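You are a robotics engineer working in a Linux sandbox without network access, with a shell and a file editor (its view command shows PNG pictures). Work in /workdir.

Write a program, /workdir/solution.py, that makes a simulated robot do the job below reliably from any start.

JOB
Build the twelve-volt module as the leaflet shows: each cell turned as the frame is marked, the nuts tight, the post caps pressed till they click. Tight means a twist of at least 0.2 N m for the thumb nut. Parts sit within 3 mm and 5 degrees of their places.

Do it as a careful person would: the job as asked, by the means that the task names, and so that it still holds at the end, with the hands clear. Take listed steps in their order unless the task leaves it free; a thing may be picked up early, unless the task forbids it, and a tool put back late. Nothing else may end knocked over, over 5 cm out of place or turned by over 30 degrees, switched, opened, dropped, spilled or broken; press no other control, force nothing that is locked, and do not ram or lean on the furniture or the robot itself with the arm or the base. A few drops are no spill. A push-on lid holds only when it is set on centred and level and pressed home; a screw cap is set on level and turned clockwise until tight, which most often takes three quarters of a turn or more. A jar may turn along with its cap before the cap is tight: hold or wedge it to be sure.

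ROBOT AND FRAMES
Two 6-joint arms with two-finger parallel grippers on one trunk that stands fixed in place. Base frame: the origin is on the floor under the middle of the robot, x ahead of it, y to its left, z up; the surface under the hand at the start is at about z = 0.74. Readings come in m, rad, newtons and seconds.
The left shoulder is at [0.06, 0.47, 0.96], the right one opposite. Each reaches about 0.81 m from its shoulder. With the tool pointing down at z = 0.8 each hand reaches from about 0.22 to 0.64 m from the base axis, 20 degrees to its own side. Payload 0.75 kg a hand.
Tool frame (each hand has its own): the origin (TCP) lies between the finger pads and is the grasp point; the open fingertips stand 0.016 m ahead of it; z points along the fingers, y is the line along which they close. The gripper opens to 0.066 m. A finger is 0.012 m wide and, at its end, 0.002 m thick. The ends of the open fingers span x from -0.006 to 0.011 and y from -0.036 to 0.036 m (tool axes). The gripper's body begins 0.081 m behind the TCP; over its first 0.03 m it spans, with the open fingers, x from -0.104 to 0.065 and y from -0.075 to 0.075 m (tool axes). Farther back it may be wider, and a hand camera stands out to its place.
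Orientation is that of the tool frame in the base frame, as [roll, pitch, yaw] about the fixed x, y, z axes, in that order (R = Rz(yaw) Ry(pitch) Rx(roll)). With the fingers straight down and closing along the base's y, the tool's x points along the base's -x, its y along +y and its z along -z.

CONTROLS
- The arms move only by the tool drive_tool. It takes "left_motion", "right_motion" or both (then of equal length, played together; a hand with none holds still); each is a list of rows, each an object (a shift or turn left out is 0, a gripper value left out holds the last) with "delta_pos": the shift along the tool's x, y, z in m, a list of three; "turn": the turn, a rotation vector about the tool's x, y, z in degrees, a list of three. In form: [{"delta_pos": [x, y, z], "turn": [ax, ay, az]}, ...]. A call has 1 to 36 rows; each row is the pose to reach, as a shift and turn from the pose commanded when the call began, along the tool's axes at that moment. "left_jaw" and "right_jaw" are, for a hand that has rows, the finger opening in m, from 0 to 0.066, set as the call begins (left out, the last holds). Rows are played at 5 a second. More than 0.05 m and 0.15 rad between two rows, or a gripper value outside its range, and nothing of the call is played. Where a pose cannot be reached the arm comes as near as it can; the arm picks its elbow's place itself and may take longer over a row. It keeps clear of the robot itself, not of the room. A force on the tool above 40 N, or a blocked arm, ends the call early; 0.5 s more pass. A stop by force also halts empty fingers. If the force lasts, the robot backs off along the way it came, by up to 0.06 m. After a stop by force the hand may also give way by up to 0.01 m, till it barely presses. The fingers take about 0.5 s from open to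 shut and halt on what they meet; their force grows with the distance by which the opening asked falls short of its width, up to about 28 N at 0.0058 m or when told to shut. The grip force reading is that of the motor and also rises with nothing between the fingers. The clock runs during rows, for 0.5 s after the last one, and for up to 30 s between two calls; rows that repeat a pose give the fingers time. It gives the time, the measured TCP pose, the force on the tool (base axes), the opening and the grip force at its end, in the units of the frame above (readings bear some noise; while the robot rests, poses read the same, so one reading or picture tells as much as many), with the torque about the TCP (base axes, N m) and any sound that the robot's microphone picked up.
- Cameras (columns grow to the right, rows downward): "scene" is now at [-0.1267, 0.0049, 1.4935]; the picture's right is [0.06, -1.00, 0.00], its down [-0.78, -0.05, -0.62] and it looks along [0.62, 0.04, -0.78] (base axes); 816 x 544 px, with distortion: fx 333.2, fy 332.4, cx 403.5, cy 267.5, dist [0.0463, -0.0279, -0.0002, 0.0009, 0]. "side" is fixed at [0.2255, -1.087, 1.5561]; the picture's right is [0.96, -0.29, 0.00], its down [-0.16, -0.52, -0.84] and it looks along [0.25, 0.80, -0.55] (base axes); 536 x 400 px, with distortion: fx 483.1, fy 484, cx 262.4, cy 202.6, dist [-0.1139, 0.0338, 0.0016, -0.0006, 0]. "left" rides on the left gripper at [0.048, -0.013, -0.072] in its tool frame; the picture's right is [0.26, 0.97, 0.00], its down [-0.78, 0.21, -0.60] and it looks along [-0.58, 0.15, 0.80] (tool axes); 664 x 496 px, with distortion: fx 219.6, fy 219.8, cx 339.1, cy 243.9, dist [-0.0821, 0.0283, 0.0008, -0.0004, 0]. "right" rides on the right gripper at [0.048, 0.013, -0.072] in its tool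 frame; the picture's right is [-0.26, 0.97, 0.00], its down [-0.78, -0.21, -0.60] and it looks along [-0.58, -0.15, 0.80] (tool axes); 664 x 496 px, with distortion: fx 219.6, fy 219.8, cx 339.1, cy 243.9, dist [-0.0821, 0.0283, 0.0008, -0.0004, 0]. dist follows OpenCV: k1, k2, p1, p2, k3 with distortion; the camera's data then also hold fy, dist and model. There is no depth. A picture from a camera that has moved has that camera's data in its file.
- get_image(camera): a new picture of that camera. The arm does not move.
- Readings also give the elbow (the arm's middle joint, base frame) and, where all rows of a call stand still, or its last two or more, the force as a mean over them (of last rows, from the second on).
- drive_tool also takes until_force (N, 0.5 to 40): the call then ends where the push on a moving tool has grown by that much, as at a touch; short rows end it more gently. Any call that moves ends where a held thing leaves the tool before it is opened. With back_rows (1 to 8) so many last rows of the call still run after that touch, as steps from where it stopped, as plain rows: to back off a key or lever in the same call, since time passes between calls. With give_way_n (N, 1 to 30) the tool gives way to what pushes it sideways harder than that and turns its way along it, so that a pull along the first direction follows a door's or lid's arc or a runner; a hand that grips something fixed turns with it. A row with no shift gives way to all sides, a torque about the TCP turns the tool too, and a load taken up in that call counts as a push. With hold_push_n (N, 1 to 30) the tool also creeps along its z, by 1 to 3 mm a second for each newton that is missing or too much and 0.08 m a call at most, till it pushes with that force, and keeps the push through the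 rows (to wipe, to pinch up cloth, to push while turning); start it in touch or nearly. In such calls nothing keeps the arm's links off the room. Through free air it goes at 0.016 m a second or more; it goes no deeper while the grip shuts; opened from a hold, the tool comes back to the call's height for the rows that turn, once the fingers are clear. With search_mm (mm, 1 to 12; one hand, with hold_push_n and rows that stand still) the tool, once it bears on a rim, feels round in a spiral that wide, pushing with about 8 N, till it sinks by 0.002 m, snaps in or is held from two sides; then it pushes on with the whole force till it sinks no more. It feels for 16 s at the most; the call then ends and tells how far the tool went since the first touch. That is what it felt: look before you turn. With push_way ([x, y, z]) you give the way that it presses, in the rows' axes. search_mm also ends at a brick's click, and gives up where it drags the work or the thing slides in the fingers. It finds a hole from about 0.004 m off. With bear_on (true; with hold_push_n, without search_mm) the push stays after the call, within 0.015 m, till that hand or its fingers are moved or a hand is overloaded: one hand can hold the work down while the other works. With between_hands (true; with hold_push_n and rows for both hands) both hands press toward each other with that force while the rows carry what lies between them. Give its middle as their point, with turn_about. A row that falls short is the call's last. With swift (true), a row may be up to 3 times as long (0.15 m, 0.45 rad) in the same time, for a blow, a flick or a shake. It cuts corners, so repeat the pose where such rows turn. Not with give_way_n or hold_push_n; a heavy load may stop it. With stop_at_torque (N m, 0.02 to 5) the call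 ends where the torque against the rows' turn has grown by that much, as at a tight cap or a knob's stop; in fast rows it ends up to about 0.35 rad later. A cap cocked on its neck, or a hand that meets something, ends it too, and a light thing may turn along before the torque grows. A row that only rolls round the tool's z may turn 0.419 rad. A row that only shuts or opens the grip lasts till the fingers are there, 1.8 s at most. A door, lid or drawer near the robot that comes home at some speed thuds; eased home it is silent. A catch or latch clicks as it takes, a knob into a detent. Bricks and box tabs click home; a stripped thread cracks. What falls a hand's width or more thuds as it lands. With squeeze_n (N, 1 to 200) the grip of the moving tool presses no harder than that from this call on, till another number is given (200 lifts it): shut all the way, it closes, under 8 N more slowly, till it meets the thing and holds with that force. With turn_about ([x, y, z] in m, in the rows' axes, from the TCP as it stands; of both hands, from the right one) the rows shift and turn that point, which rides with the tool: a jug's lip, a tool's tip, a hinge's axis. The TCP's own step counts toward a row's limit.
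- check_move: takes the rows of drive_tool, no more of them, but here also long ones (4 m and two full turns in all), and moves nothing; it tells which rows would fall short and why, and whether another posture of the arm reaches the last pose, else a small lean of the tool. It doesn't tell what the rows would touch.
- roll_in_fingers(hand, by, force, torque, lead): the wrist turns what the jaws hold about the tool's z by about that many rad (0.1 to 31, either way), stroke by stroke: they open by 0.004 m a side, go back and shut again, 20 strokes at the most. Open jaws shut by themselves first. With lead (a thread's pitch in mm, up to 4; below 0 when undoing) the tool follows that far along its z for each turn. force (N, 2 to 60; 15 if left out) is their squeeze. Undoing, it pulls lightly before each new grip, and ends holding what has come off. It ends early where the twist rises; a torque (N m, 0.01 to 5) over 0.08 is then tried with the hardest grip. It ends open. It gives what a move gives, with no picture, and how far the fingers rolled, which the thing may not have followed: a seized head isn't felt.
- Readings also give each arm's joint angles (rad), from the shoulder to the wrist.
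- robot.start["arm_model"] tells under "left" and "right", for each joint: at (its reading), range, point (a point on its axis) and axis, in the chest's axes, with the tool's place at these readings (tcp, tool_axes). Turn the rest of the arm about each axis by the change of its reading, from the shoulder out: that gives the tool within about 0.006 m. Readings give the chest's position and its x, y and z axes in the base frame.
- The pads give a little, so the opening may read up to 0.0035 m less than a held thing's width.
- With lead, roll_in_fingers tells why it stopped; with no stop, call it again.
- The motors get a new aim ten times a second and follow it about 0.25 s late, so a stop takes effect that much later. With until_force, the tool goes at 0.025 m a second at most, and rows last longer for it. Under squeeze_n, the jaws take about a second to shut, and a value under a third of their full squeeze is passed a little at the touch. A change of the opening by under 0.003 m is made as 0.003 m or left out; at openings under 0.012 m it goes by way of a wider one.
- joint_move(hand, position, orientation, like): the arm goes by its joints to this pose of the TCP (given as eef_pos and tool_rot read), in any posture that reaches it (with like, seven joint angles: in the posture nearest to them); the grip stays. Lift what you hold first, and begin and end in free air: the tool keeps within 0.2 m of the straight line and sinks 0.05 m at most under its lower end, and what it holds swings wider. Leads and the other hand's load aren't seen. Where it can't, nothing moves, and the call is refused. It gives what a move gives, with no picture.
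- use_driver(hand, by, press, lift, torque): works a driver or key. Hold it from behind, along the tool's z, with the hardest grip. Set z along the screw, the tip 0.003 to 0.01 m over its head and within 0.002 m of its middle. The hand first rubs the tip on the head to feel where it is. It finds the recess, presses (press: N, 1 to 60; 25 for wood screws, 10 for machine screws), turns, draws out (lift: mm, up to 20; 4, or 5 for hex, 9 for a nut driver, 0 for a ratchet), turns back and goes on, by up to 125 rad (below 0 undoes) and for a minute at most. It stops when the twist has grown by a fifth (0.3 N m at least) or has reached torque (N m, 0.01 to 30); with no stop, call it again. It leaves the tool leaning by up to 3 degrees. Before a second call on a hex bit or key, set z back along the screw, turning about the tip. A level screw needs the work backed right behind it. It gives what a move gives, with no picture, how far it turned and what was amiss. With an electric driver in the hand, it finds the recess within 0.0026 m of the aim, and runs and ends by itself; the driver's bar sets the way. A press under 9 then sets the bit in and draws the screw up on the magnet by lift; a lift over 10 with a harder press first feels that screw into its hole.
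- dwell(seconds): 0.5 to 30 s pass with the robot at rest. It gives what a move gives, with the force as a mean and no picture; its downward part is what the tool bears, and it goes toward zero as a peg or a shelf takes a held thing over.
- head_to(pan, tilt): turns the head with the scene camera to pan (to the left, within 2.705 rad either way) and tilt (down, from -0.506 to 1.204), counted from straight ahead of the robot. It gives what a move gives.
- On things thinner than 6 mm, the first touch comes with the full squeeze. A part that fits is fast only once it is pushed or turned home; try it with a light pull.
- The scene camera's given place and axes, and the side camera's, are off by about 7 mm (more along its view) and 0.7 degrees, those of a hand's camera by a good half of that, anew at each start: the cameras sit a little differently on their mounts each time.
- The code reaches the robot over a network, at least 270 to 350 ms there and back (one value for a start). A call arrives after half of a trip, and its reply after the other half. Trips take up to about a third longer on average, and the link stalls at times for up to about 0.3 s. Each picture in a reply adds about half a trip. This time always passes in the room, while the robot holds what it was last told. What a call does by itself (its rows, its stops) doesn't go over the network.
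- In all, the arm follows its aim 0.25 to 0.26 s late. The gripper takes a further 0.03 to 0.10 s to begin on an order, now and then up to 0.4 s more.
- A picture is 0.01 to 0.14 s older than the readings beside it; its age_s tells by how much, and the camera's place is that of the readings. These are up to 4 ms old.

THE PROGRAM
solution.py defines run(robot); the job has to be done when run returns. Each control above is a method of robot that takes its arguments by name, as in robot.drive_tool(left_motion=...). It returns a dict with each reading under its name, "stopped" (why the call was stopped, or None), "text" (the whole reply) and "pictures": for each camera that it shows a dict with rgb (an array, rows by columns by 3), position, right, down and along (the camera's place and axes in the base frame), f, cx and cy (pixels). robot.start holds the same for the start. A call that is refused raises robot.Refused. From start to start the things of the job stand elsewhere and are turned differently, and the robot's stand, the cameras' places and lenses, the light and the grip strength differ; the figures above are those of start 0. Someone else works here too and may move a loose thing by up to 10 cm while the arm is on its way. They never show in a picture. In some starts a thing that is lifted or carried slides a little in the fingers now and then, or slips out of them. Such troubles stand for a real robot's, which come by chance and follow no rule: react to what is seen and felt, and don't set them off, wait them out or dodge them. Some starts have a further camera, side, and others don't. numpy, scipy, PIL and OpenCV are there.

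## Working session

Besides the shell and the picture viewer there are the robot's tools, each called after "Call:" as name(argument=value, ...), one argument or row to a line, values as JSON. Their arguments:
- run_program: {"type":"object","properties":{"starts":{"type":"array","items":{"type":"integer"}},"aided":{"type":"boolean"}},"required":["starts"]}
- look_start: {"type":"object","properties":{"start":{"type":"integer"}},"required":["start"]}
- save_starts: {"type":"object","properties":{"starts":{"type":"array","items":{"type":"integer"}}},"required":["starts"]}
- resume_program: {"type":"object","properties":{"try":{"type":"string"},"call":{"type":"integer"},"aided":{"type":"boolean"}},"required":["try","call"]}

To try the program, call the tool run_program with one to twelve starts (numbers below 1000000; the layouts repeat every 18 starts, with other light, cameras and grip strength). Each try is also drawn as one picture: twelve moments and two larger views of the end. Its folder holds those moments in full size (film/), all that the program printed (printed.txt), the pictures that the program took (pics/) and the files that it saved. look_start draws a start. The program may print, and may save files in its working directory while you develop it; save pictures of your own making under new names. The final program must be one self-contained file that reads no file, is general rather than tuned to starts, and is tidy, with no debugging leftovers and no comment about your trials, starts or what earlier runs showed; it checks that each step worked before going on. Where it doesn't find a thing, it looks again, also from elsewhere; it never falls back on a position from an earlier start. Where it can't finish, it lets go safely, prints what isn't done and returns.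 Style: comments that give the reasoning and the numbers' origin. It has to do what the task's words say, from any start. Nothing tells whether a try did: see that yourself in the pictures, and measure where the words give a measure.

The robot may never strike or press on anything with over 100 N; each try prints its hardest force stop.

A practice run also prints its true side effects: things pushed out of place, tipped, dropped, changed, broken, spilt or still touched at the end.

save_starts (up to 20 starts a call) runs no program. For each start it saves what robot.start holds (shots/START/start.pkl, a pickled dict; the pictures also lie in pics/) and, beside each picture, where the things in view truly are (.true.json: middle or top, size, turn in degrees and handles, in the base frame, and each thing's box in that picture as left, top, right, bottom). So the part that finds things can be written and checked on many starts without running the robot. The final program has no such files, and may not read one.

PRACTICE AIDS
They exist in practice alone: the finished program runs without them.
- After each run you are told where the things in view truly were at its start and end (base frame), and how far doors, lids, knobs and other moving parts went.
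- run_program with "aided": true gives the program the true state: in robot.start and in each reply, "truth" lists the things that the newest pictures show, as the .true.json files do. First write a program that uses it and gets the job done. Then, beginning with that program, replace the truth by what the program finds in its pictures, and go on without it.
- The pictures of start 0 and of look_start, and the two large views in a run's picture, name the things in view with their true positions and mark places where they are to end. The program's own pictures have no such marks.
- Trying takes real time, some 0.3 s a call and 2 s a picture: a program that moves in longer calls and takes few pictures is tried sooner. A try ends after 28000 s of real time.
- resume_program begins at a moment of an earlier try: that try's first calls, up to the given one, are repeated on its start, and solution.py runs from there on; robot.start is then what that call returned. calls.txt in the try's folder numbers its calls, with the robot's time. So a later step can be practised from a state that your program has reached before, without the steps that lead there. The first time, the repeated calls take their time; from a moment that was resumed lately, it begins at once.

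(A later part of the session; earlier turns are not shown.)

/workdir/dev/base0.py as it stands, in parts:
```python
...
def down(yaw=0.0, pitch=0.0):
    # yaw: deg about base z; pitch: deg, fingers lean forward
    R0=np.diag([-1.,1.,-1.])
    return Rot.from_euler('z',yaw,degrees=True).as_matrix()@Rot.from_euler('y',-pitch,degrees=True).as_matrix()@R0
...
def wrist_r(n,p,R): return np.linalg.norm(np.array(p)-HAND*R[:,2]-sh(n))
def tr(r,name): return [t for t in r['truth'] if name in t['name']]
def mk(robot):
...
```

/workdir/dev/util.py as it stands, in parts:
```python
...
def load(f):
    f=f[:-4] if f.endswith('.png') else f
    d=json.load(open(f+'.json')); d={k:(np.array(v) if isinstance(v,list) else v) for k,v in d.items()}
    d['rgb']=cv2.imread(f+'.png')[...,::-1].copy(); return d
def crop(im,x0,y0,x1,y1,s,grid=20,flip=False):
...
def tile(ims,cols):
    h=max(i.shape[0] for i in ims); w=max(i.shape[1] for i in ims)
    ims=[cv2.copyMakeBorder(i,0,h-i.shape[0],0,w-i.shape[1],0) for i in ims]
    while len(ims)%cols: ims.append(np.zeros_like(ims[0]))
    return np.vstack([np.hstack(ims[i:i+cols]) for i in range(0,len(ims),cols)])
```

View /workdir/pics/m.png

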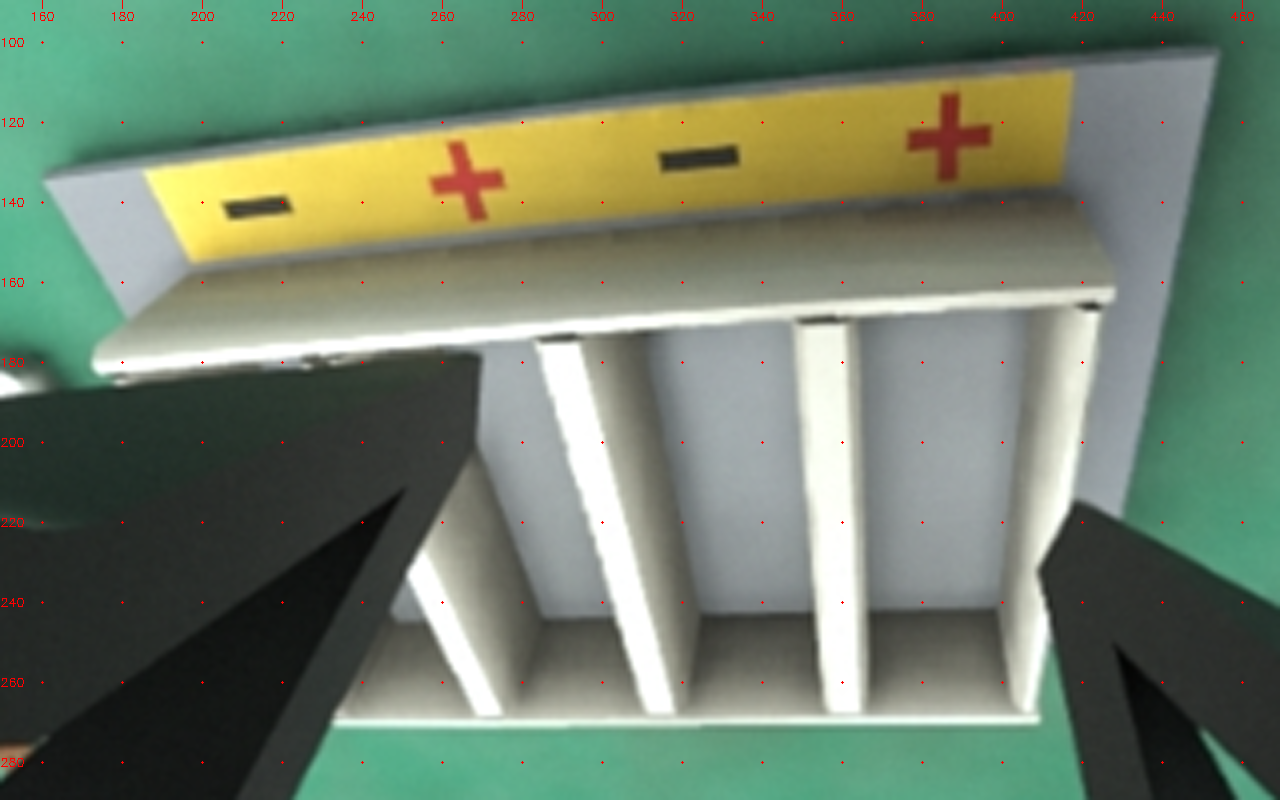

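View /workdir/pics/m2.png

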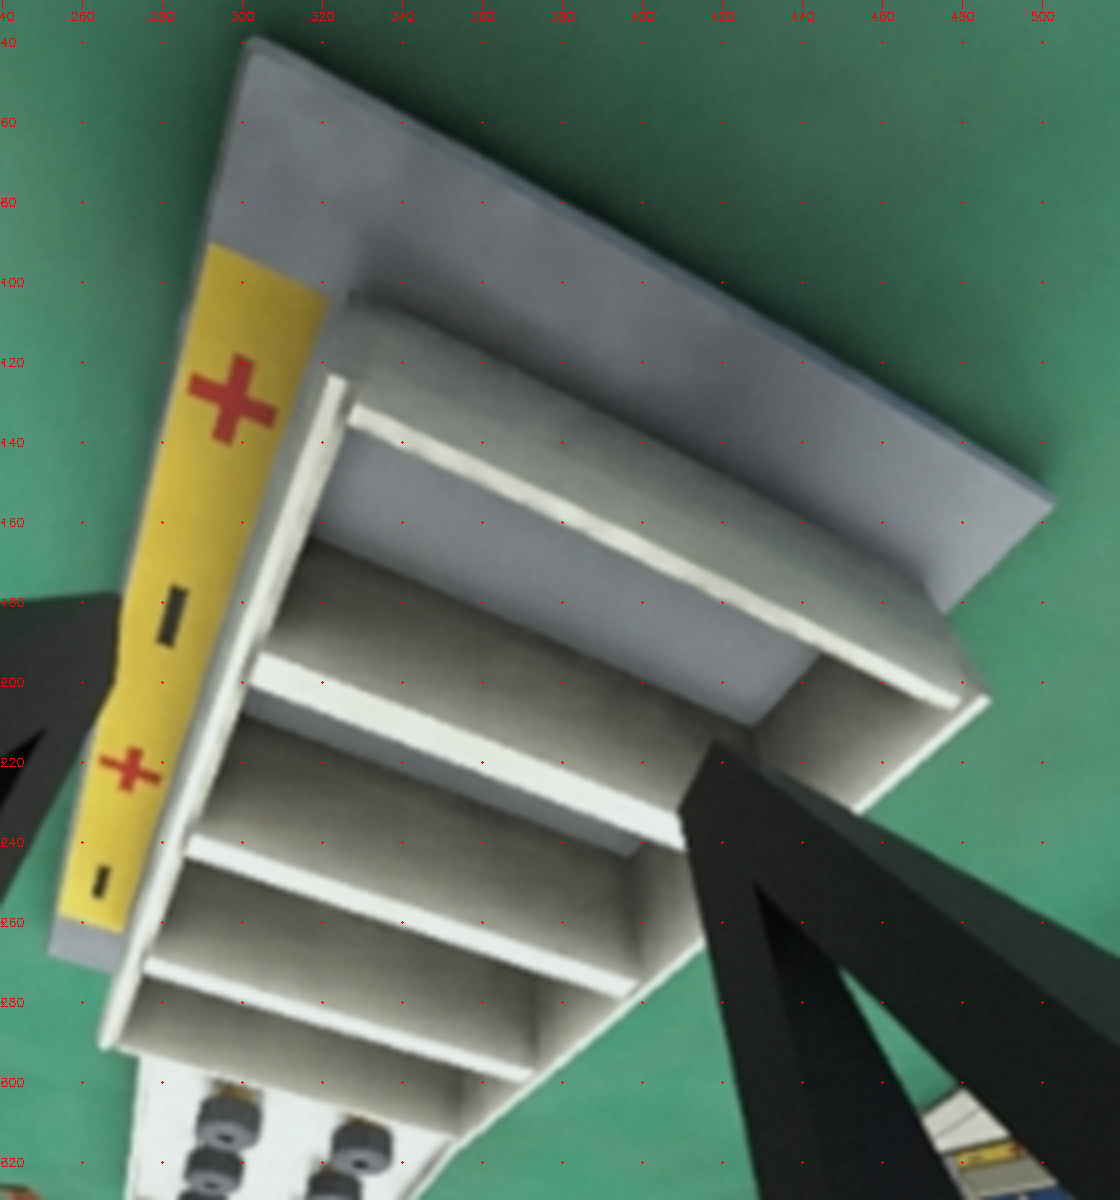

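```bash
cd /workdir; cat >> dev/util.py <<'E'
from scipy.spatial.transform import Rotation as Rot
from scipy.optimize import least_squares
def proj(pic,Pc):
    Pc=np.atleast_2d(Pc); x=Pc[:,0]/Pc[:,2]; y=Pc[:,1]/Pc[:,2]; k1,k2,p1,p2,k3=pic['dist']; r=x*x+y*y; g=1+r*(k1+r*(k2+r*k3))
    return np.c_[pic['f']*(x*g+2*p1*x*y+p2*(r+2*x*x))+pic['cx'],pic['fy']*(y*g+p1*(r+2*y*y)+2*p2*x*y)+pic['cy']]
def camR(pic):
    return Rot.from_matrix(np.c_[pic['right'],pic['down'],pic['along']]).as_matrix()
E
cat > dev/ba_frame.py <<'E'
from util import *
P='../runs/006_start0/pics/'
pics=[load(P+'006_left'),load(P+'013_left')]; org=[(150,90),(240,30)]
g0=dict(zp=.006,yx0=-.071,yx1=-.05,yy=.09,mx=-.06,pitch=.044,lx0=-.047,lx1=.065,ly=.092,zt=.045,dw=.004,dx0=-.042,dx1=.06,zd=.04,fx1=.06,fy0=.048,fy1=.084)
def pts(g):
    p=g['pitch']
    return dict(pFL=(-.073,.115,g['zp']),pFR=(-.073,-.115,g['zp']),pBL=(.073,.115,g['zp']),
     yFL=(g['yx0'],g['yy'],g['zp']),yBL=(g['yx1'],g['yy'],g['zp']),yFR=(g['yx0'],-g['yy'],g['zp']),yBR=(g['yx1'],-g['yy'],g['zp']),
     m1=(g['mx'],1.5*p,g['zp']),m2=(g['mx'],.5*p,g['zp']),m3=(g['mx'],-.5*p,g['zp']),m4=(g['mx'],-1.5*p,g['zp']),
     lFL=(g['lx0'],g['ly'],g['zt']),lFR=(g['lx0'],-g['ly'],g['zt']),lBL=(g['lx1'],g['ly'],g['zt']),
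     d1Fa=(g['dx0'],p+g['dw'],g['zd']),d1Fb=(g['dx0'],p-g['dw'],g['zd']),d1Ba=(g['dx1'],p+g['dw'],g['zd']),d1Bb=(g['dx1'],p-g['dw'],g['zd']),
     d2Fa=(g['dx0'],g['dw'],g['zd']),d2Fb=(g['dx0'],-g['dw'],g['zd']),d2Ba=(g['dx1'],g['dw'],g['zd']),d2Bb=(g['dx1'],-g['dw'],g['zd']),
     f1=(g['fx1'],g['fy0'],g['zp']),f2=(g['fx1'],g['fy1'],g['zp']))
obs=[dict(pFL=(1217,55),pFR=(45,182),yFL=(1073,70),yBL=(1063,184),yFR=(143,172),yBR=(188,262),m1=(949,138),m2=(699,159),m3=(467,182),m4=(257,208),lFL=(1115,295),lFR=(94,365),lBL=(1041,722),d1Fb=(795,324),d1Fa=(848,323),d1Bb=(828,714),d1Ba=(867,713),d2Fb=(537,342),d2Fa=(580,340),d2Bb=(645,714),d2Ba=(675,714),f1=(868,609),f2=(997,607)),
 dict(pFL=(250,48),pBL=(1050,512),pFR=(48,952),yFL=(210,241),yBL=(328,295),yFR=(57,914),yBR=(122,933),m1=(232,399),m2=(172,616),m3=(130,770),m4=(101,882),lFL=(331,375),lBL=(990,701),lFR=(100,1046),d1Fa=(258,652),d1Fb=(247,686),d2Fa=(192,834),d2Fb=(184,853),d2Ba=(638,987),d2Bb=(620,1000),f1=(752,726))]
RF=Rot.from_euler('z',-7,degrees=True).as_matrix(); tF=np.array([.538,.013,.74])
def res(x):
    g=dict(zip(g0,x[12:])); Q=pts(g); out=[]
    for i,pic in enumerate(pics):
        R=Rot.from_rotvec(x[6*i:6*i+3]).as_matrix()@camR(pic); t=pic['position']+x[6*i+3:6*i+6]
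        X=np.array([Q[k] for k in obs[i]])@RF.T+tF
        out.append((proj(pic,(X-t)@R)-(np.array(list(obs[i].values()))/4-.5+org[i])).ravel())
    return np.r_[np.concatenate(out),(g['zt']-.045)*1e4]
s=least_squares(res,np.r_[np.zeros(12),list(g0.values())],loss='soft_l1',x_scale=.01)
print({k:round(v*1e3,1) for k,v in zip(g0,s.x[12:])}, np.std(s.fun))
for i in range(2): print(np.degrees(s.x[6*i:6*i+3]),s.x[6*i+3:6*i+6]*1e3)
E
cd dev; python3 ba_frame.py; cd ..; python3 -c "
import sys; sys.path.insert(0,'dev')
from util import *
P='runs/006_start0/pics/'
a=crop(load(P+'027_left')['rgb'],280,20,460,280,4)
b=crop(load(P+'030_left')['rgb'],10,20,300,150,4)
c=crop(load(P+'042_left')['rgb'],290,0,440,210,4)
cv2.imwrite('pics/m.png',tile([a,c],2)); cv2.imwrite('pics/m2.png',tile([b,crop(load(P+'030_left')['rgb'],230,150,410,340,4)],2))
"
```

```text
{'zp': np.float64(8.8), 'yx0': np.float64(-72.1), 'yx1': np.float64(-53.1), 'yy': np.float64(91.6), 'mx': np.float64(-62.5), 'pitch': np.float64(46.8), 'lx0': np.float64(-47.9), 'lx1': np.float64(62.0), 'ly': np.float64(94.2), 'zt': np.float64(45.0), 'dw': np.float64(4.0), 'dx0': np.float64(-44.6), 'dx1': np.float64(58.2), 'zd': np.float64(45.0), 'fx1': np.float64(57.6), 'fy0': np.float64(52.8), 'fy1': np.float64(87.5)} 0.41190119903366845
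[-1.4588  1.8398  1.8925] [2.7852 2.1652 1.7409]
[-1.3904  1.9726  1.9189] [0.1297 2.7008 0.2397]
```

View /workdir/pics/m.png

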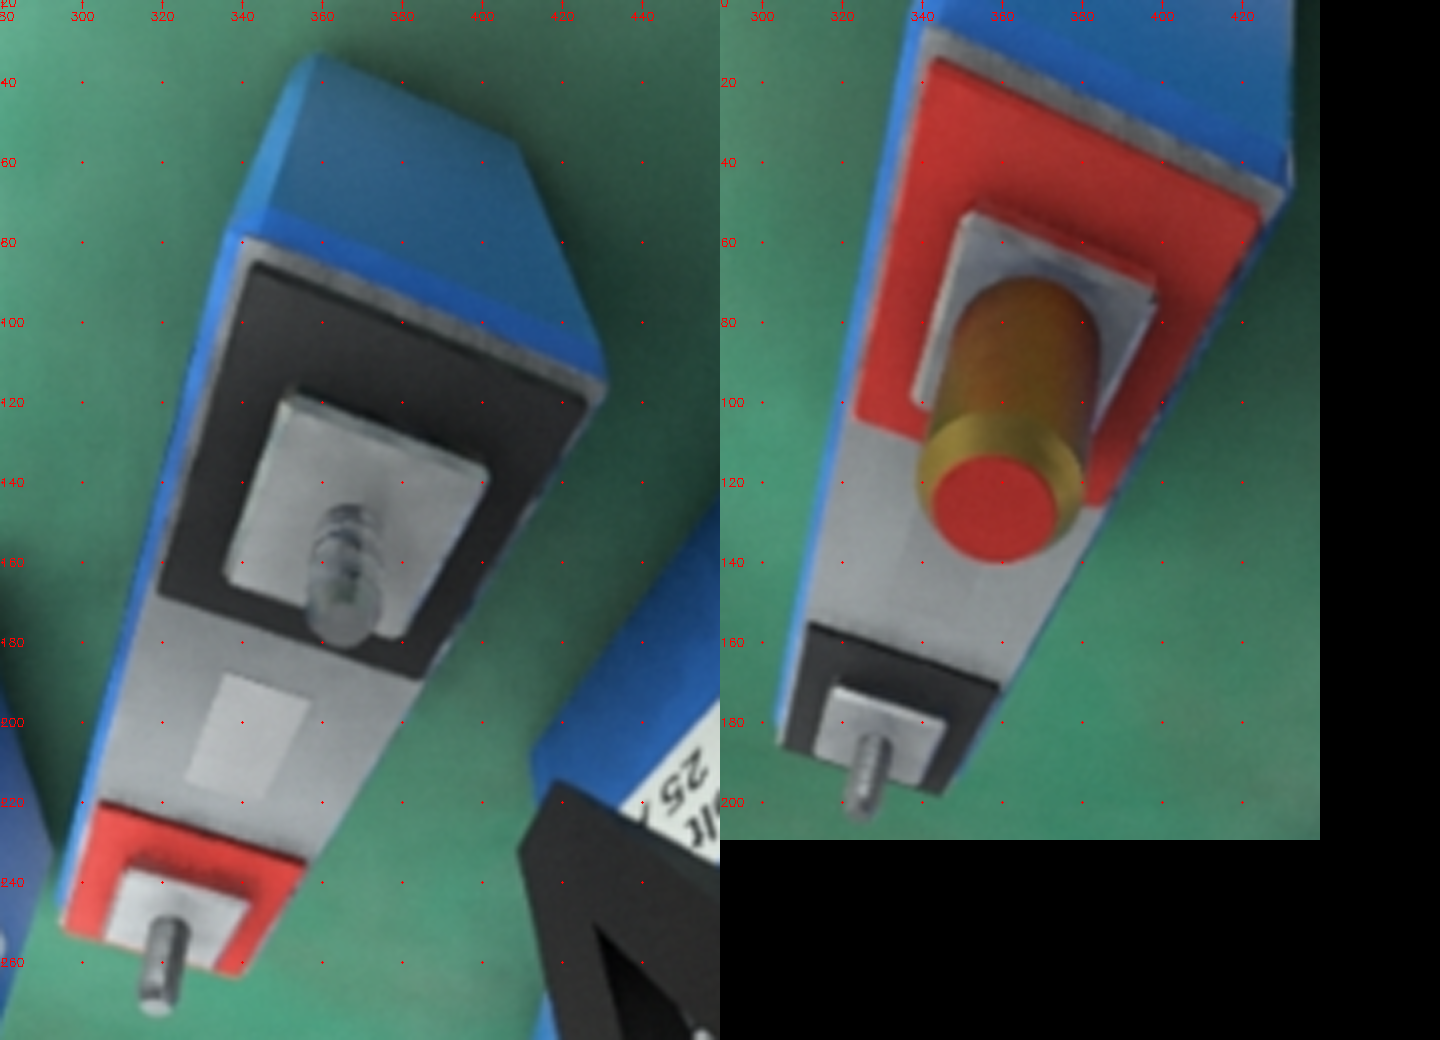

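View /workdir/pics/m2.png

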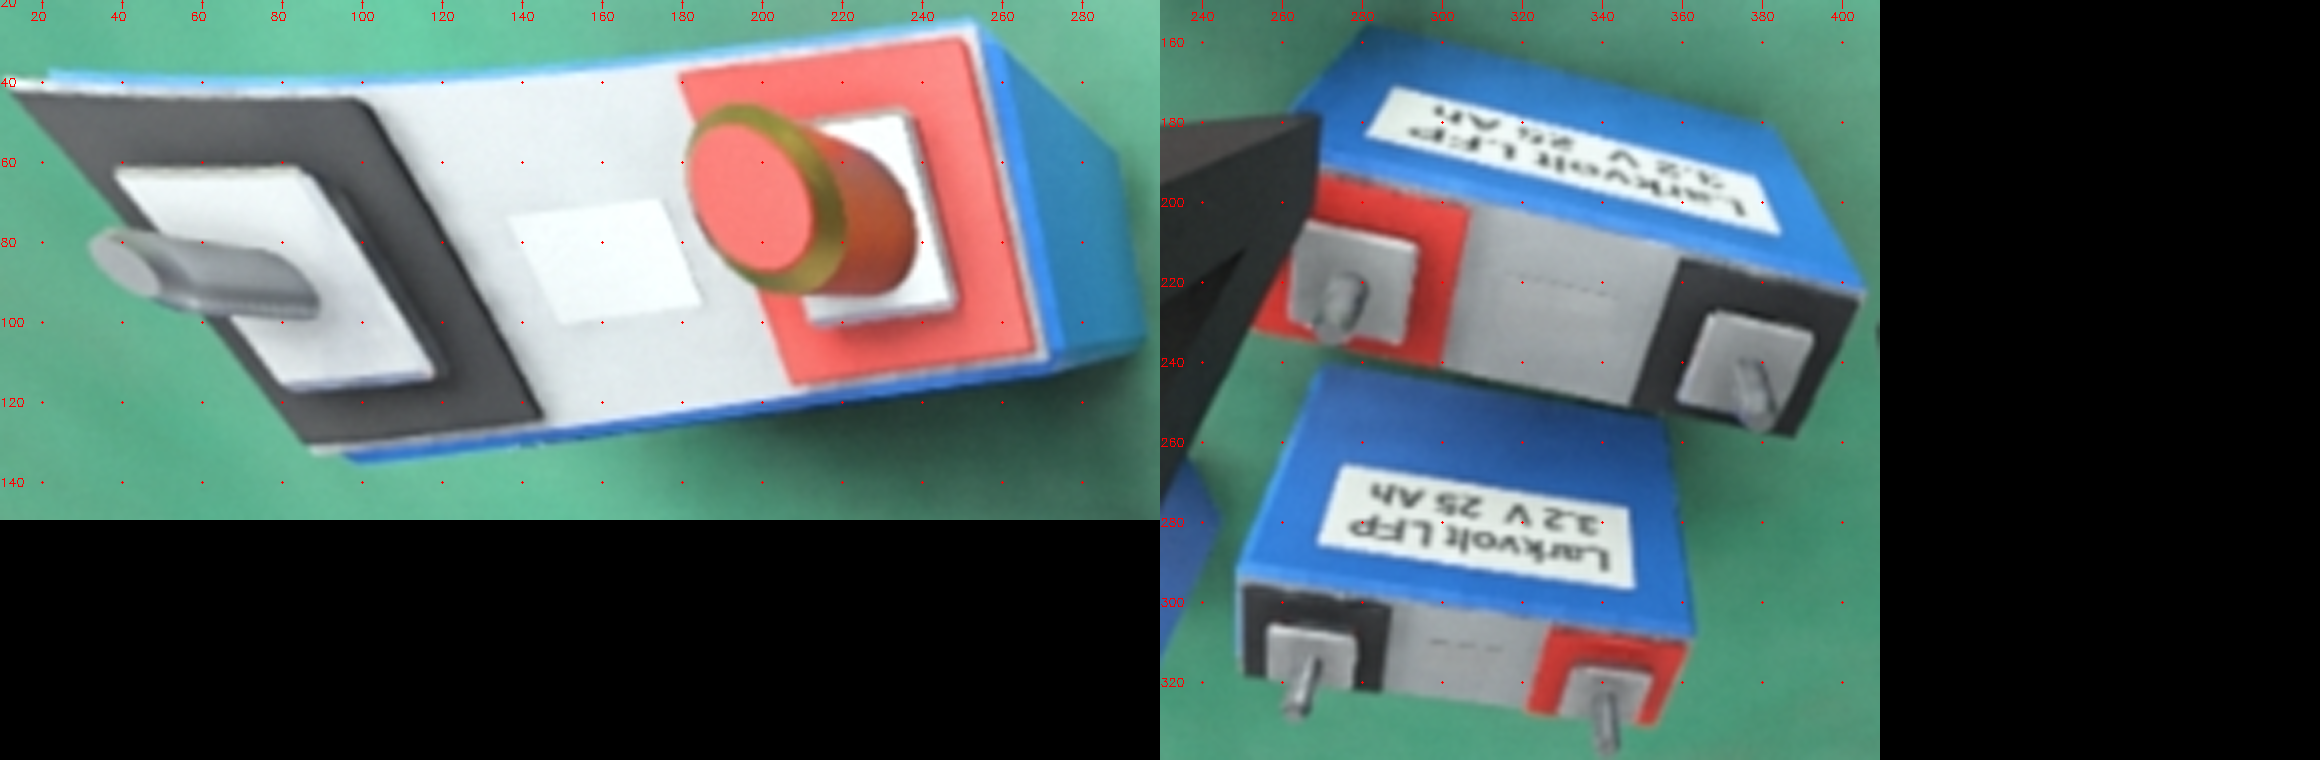

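```bash
cd /workdir; cat > dev/ba_cell.py <<'E'
from util import *
P='../runs/006_start0/pics/'
g0=dict(zi=.081,xi0=.019,xi1=.048,yi=.015,zp=.085,xs=.034,hp=.009,zs=.0995,zpost=.107,bx=.05,by=.016)
def pts(g):
    o={}
    for c,s in (('r',1),('b',-1)):
        for e,t in (('P',1),('M',-1)):
            o[c+'i'+e]=(s*g['xi0'],t*g['yi'],g['zi']); o[c+'o'+e]=(s*g['xi1'],t*g['yi'],g['zi'])
            o[c+'pi'+e]=(s*(g['xs']-g['hp']),t*g['hp'],g['zp']); o[c+'po'+e]=(s*(g['xs']+g['hp']),t*g['hp'],g['zp'])
            o[c+'f'+e]=(s*g['bx'],t*g['by'],0.001)
        o[c+'s']=(s*g['xs'],0,g['zs']); o[c+'post']=(s*g['xs'],0,g['zpost'])
    return o
V=[('027_left',(280,20),(.573,.277,-8),dict(boM=(252,263),boP=(588,400),biM=(157,595),biP=(420,680),riM=(100,802),riP=(307,863),roM=(60,930),roP=(241,976),bpoM=(285,397),bpoP=(490,470),bpiM=(225,577),bpiP=(398,640),rpiM=(126,868),rpiP=(250,903),rpoM=(104,940),bs=(342,618),rs=(157,1003),bfM=(315,52),bfP=(515,142))),
('030_left',(10,20),(.657,.208,192),dict(biP=(358,98),biM=(543,418),boM=(303,442),boP=(8,93),riP=(678,74),roP=(963,37),roM=(1036,350),riM=(793,387),bpoP=(114,172),bpiP=(299,168),bpiM=(436,372),bpoM=(283,385),bs=(124,266),rpost=(748,198),rpoP=(902,115),rpoM=(952,298),rpiM=(812,316),rfP=(1118,153),rfM=(1147,340))),
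('042_left',(290-180,0),(.657,.208,192),dict(roP=(933,57),roM=(1260,207),riP=(853,418),riM=(1100,507),biP=(809,622),biM=(1000,685),boP=(779,743),boM=(940,795),rpoP=(966,215),rpoM=(1155,292),rpiP=(911,398),bpiP=(832,687),bpiM=(946,722),bpoP=(813,752),bpoM=(922,787),rpost=(995,509),bs=(860,812))),
('030_left',(230-290,150),(.573,.277,-8),dict(biM=(1680,259),boM=(1860,297),boP=(1795,437),biP=(1630,404),riM=(1471,208),riP=(1441,366),rfM=(1372,24),bfM=(1772,127),bs=(1758,418),rs=(1334,328)))]
pics=[load(P+v[0]) for v in V]
def res(x):
    g=dict(zip(g0,x[24:])); Q=pts(g); out=[]
    for i,(pic,v) in enumerate(zip(pics,V)):
        RF=Rot.from_euler('z',v[2][2],degrees=True).as_matrix(); tF=np.array([*v[2][:2],.74])
        R=Rot.from_rotvec(x[6*i:6*i+3]).as_matrix()@camR(pic); t=pic['position']+x[6*i+3:6*i+6]
        X=np.array([Q[k] for k in v[3]])@RF.T+tF
        out.append((proj(pic,(X-t)@R)-(np.array(list(v[3].values()))/4-.5+v[1])).ravel())
    return np.r_[np.concatenate(out),(g['zs']-.0995)*1e4,(g['bx']-.0495)*3e3]
s=least_squares(res,np.r_[np.zeros(24),list(g0.values())],loss='soft_l1',x_scale=.01)
print({k:float(round(v*1e3,1)) for k,v in zip(g0,s.x[24:])}, np.std(s.fun),np.median(abs(s.fun)))
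for i in range(4): print(np.degrees(s.x[6*i:6*i+3]),s.x[6*i+3:6*i+6]*1e3)
E
cd dev; python3 ba_cell.py; cd ..; python3 -c "
import sys; sys.path.insert(0,'dev')
from util import *
P='runs/006_start0/pics/'
def f(n,x,y,w,h,s=5): return crop(load(P+n)['rgb'][::-1,::-1],x,y,x+w,y+h,s,0)
cv2.imwrite('pics/m.png',tile([f('076_right',275,215,80,80),f('074_right',290,245,80,80),f('079_right',260,345,80,80),f('094_right',140,365,80,80),f('056_left',315,200,80,80),f('054_left',280,260,80,80),f('086_right',285,240,80,80),f('084_right',300,265,80,80)],4))
cv2.imwrite('pics/m2.png',tile([crop(load(P+n)['rgb'],x,y,x+135,y+135,5) for n,x,y in (('084_right',258,125),('089_right',260,115))],2))
"
```

```text
{'zi': 81.8, 'xi0': 16.3, 'xi1': 47.0, 'yi': 14.2, 'zp': 85.8, 'xs': 31.6, 'hp': 8.6, 'zs': 99.5, 'zpost': 107.7, 'bx': 49.3, 'by': 14.9} 0.5693027191694199 0.26859776440575445
[-1.8578  1.396   2.8697] [ 5.4252 -0.0316  0.3569]
[-1.8938  1.2338  2.1626] [ 4.7691  6.3562 -0.296 ]
[-1.7414  1.6662  2.4273] [6.4502 2.8355 1.1823]
[-1.1783  0.5826  2.1181] [ 3.3508  5.3217 -0.0346]
```

View /workdir/pics/m.png

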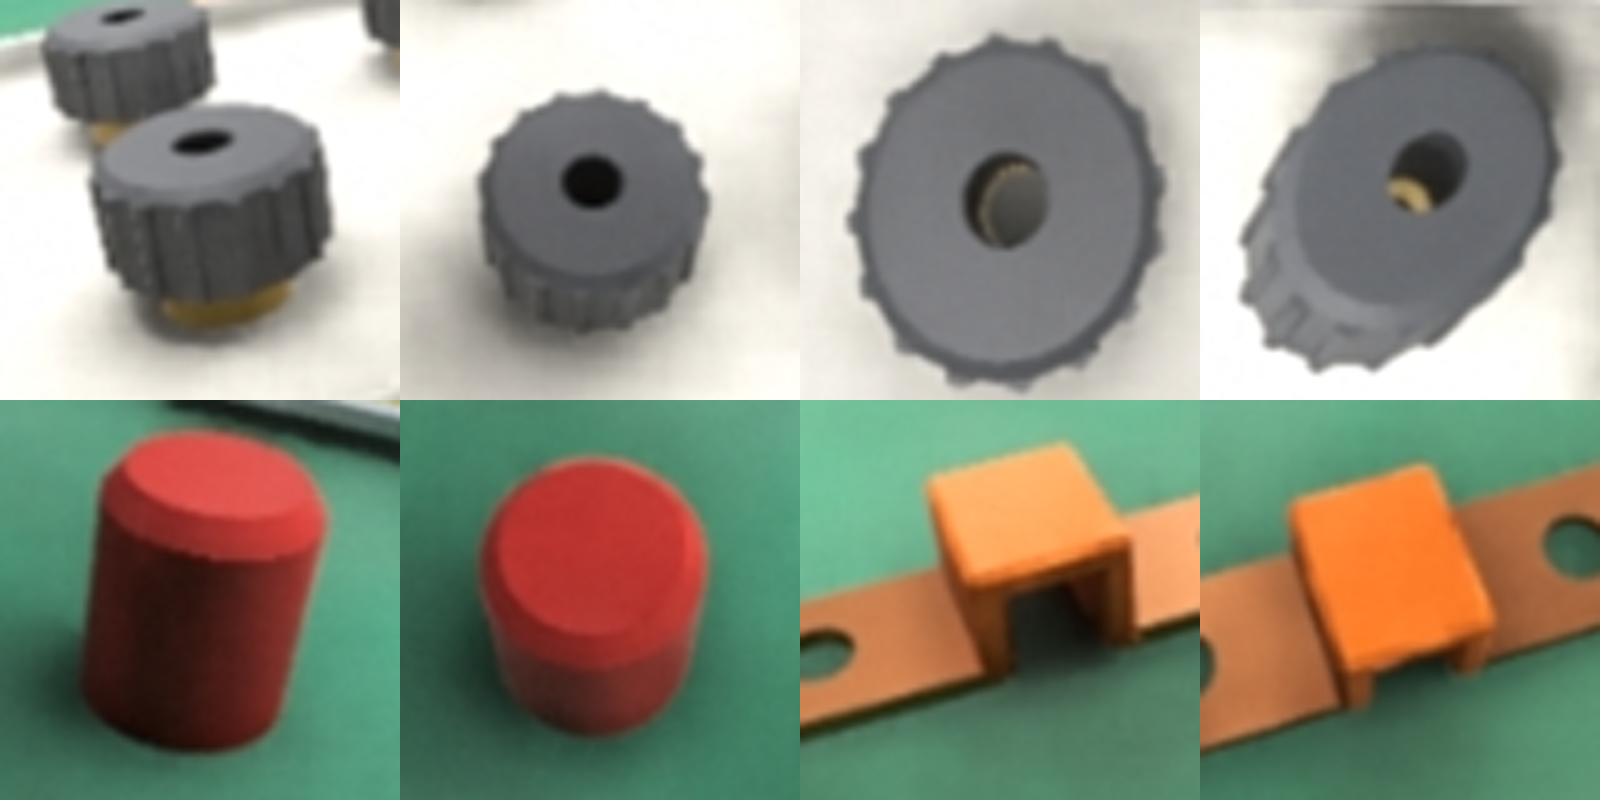

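View /workdir/pics/m2.png

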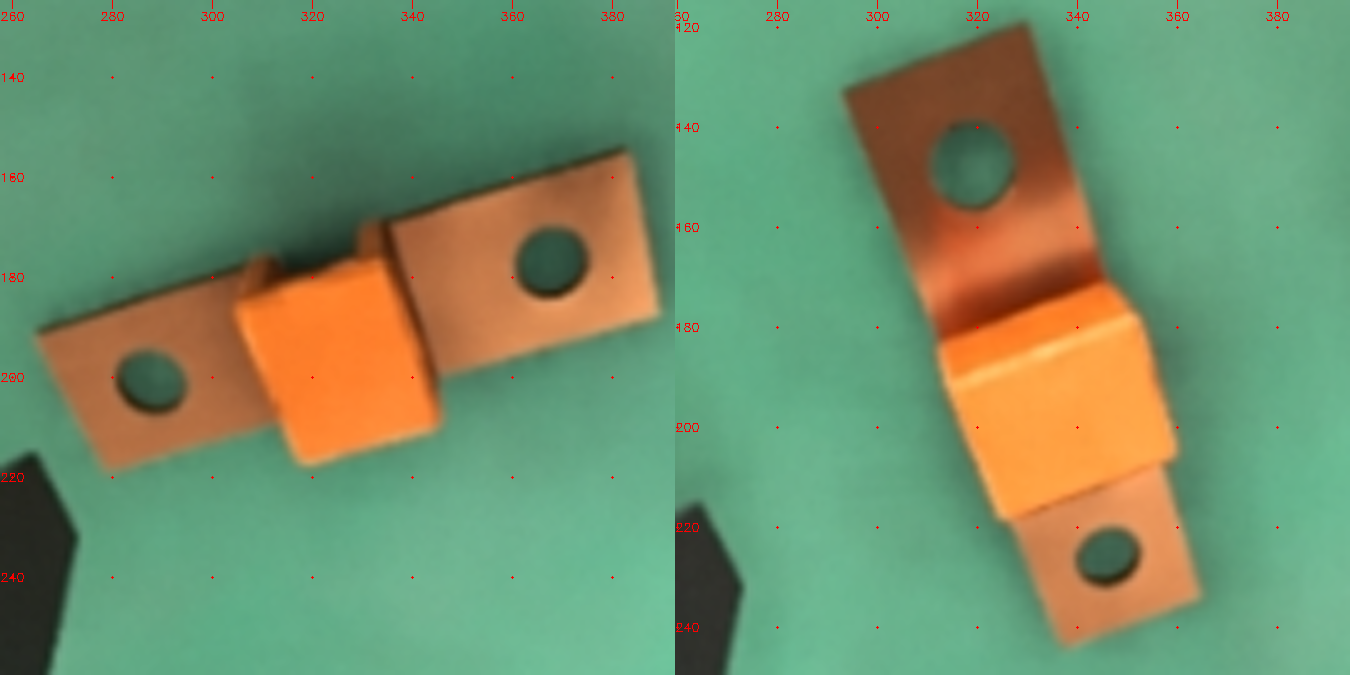

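```bash
cd /workdir/dev; cat >> util.py <<'E'
def ortho(pic,z=.74,x0=.15,x1=.95,y0=-.8,y1=.8,res=.004):
    xs=np.arange(x1,x0,-res); ys=np.arange(y1,y0,-res); X,Y=np.meshgrid(xs,ys,indexing='ij')
    P=np.stack([X,Y,np.full_like(X,z)],-1).reshape(-1,3)
    uv=proj(pic,(P-pic['position'])@camR(pic)).reshape(*X.shape,2).astype('f4')
    return cv2.remap(pic['rgb'],uv[...,0],uv[...,1],cv2.INTER_LINEAR)
def truth(s):
    T={}
    for f in glob.glob(f'/workdir/shots/{s}/pics/*.true.json'):
        for t in json.load(open(f))['things']: T[(t['name'],tuple(t['centre']))]=t
    return list(T.values())
E
python3 -c "
from util import *
ims=[]
for s in range(18):
    o=ortho(load(f'../shots/{s}/pics/000_scene'))[...,::-1].copy()
    for y in (.47,-.47): cv2.circle(o,(int((.8-y)/.004),int((.95-.06)/.004)),int(.565/.004),(0,0,255),1)
    for x in (.3,.4): cv2.line(o,(0,int((.95-x)/.004)),(400,int((.95-x)/.004)),(255,255,0),1)
    cv2.putText(o,str(s),(5,25),0,0.8,(0,0,255),2); ims.append(o)
cv2.imwrite('../pics/m.png',tile(ims,4))
"
```

```text
(no output)
```

View /workdir/pics/m.png

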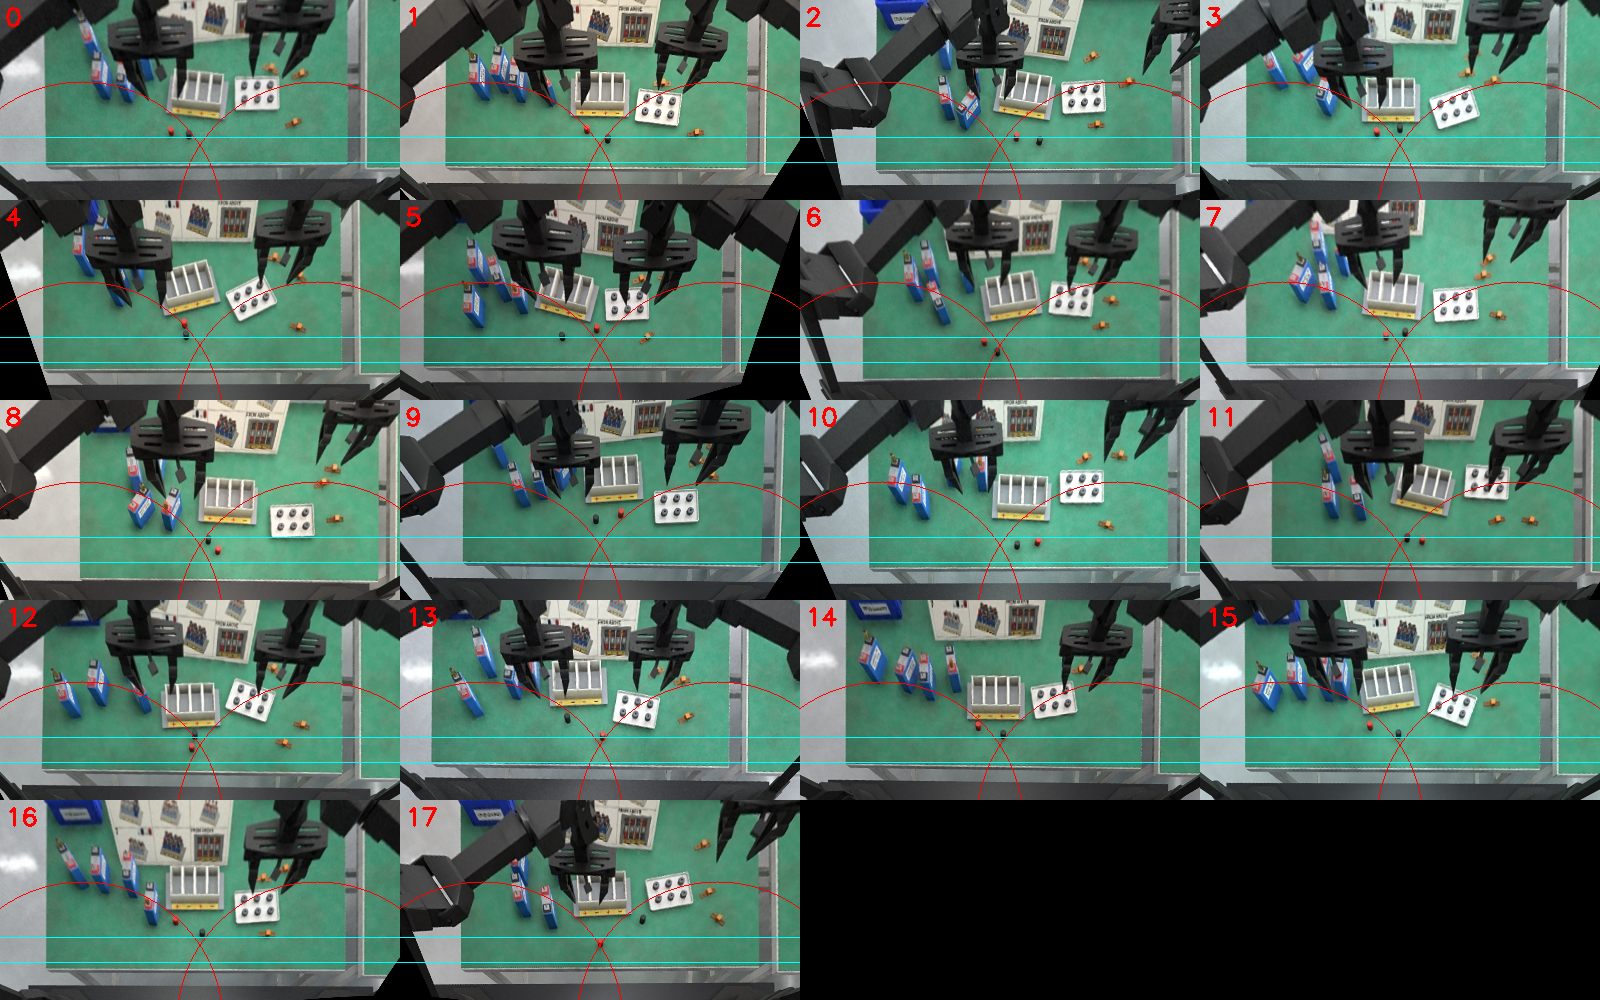

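```bash
cd /workdir; cat dev/base0.py > solution.py; cat >> solution.py <<'E'
def run(robot):
    L,R,go=mk(robot); log=[]
    F=tr(robot.start,'frame')[0]['centre']
    def snap(cam,tag):
        r=robot.get_image(camera=cam); log.append((tag,cam,{k:v for k,v in r.items() if k not in('pictures',)},{k:v for k,v in r['pictures'][cam].items() if k!='rgb'},last[0]))
    last=[None]
    def mv(A,p,yaw,pitch,**k):
        Q=down(yaw,pitch)
        if wrist_r(A.n,p,Q)>.595: return False
        r=A.go(p,Q,**k); last[0]={k:v for k,v in r.items() if k not in('pictures','truth')}
        if 'short' in r['text'] or r['stopped']: print(p,yaw,pitch,r['text'])
        return True
    mv(L,[.25,.55,1.05],0,0); mv(R,[.25,-.55,1.05],0,0)
    robot.head_to(pan=0,tilt=0.87); snap('scene','survey')
    for A,s in((L,1),(R,-1)):
        for x,y,z,yaw,pitch in[(.33,.1,.92,-20,0),(.42,.05,.89,-10,0),(.42,.08,.88,20,0),(.46,.14,.92,-75,0),(.52,.08,.90,-40,25),(.54,.03,.88,-15,45),(.36,-.03,.88,0,20),(.32,.3,.93,-50,0)]:
            if mv(A,[x,s*y,z],s*yaw,pitch): snap(A.n,'frame')
        mv(A,[.42,s*.35,.93],0,-20)
        for j in(.066,.045,.034,.024,.016,0):
            mv(A,[.42,s*.35,.93],0,-20,jaw=j,hold=2); snap(A.n,'jaw')
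        mv(A,[.25,s*.55,1.05],0,0,jaw=.066)
    pickle.dump(log,open('log.pkl','wb'))
E
```

```text
(no output)
```

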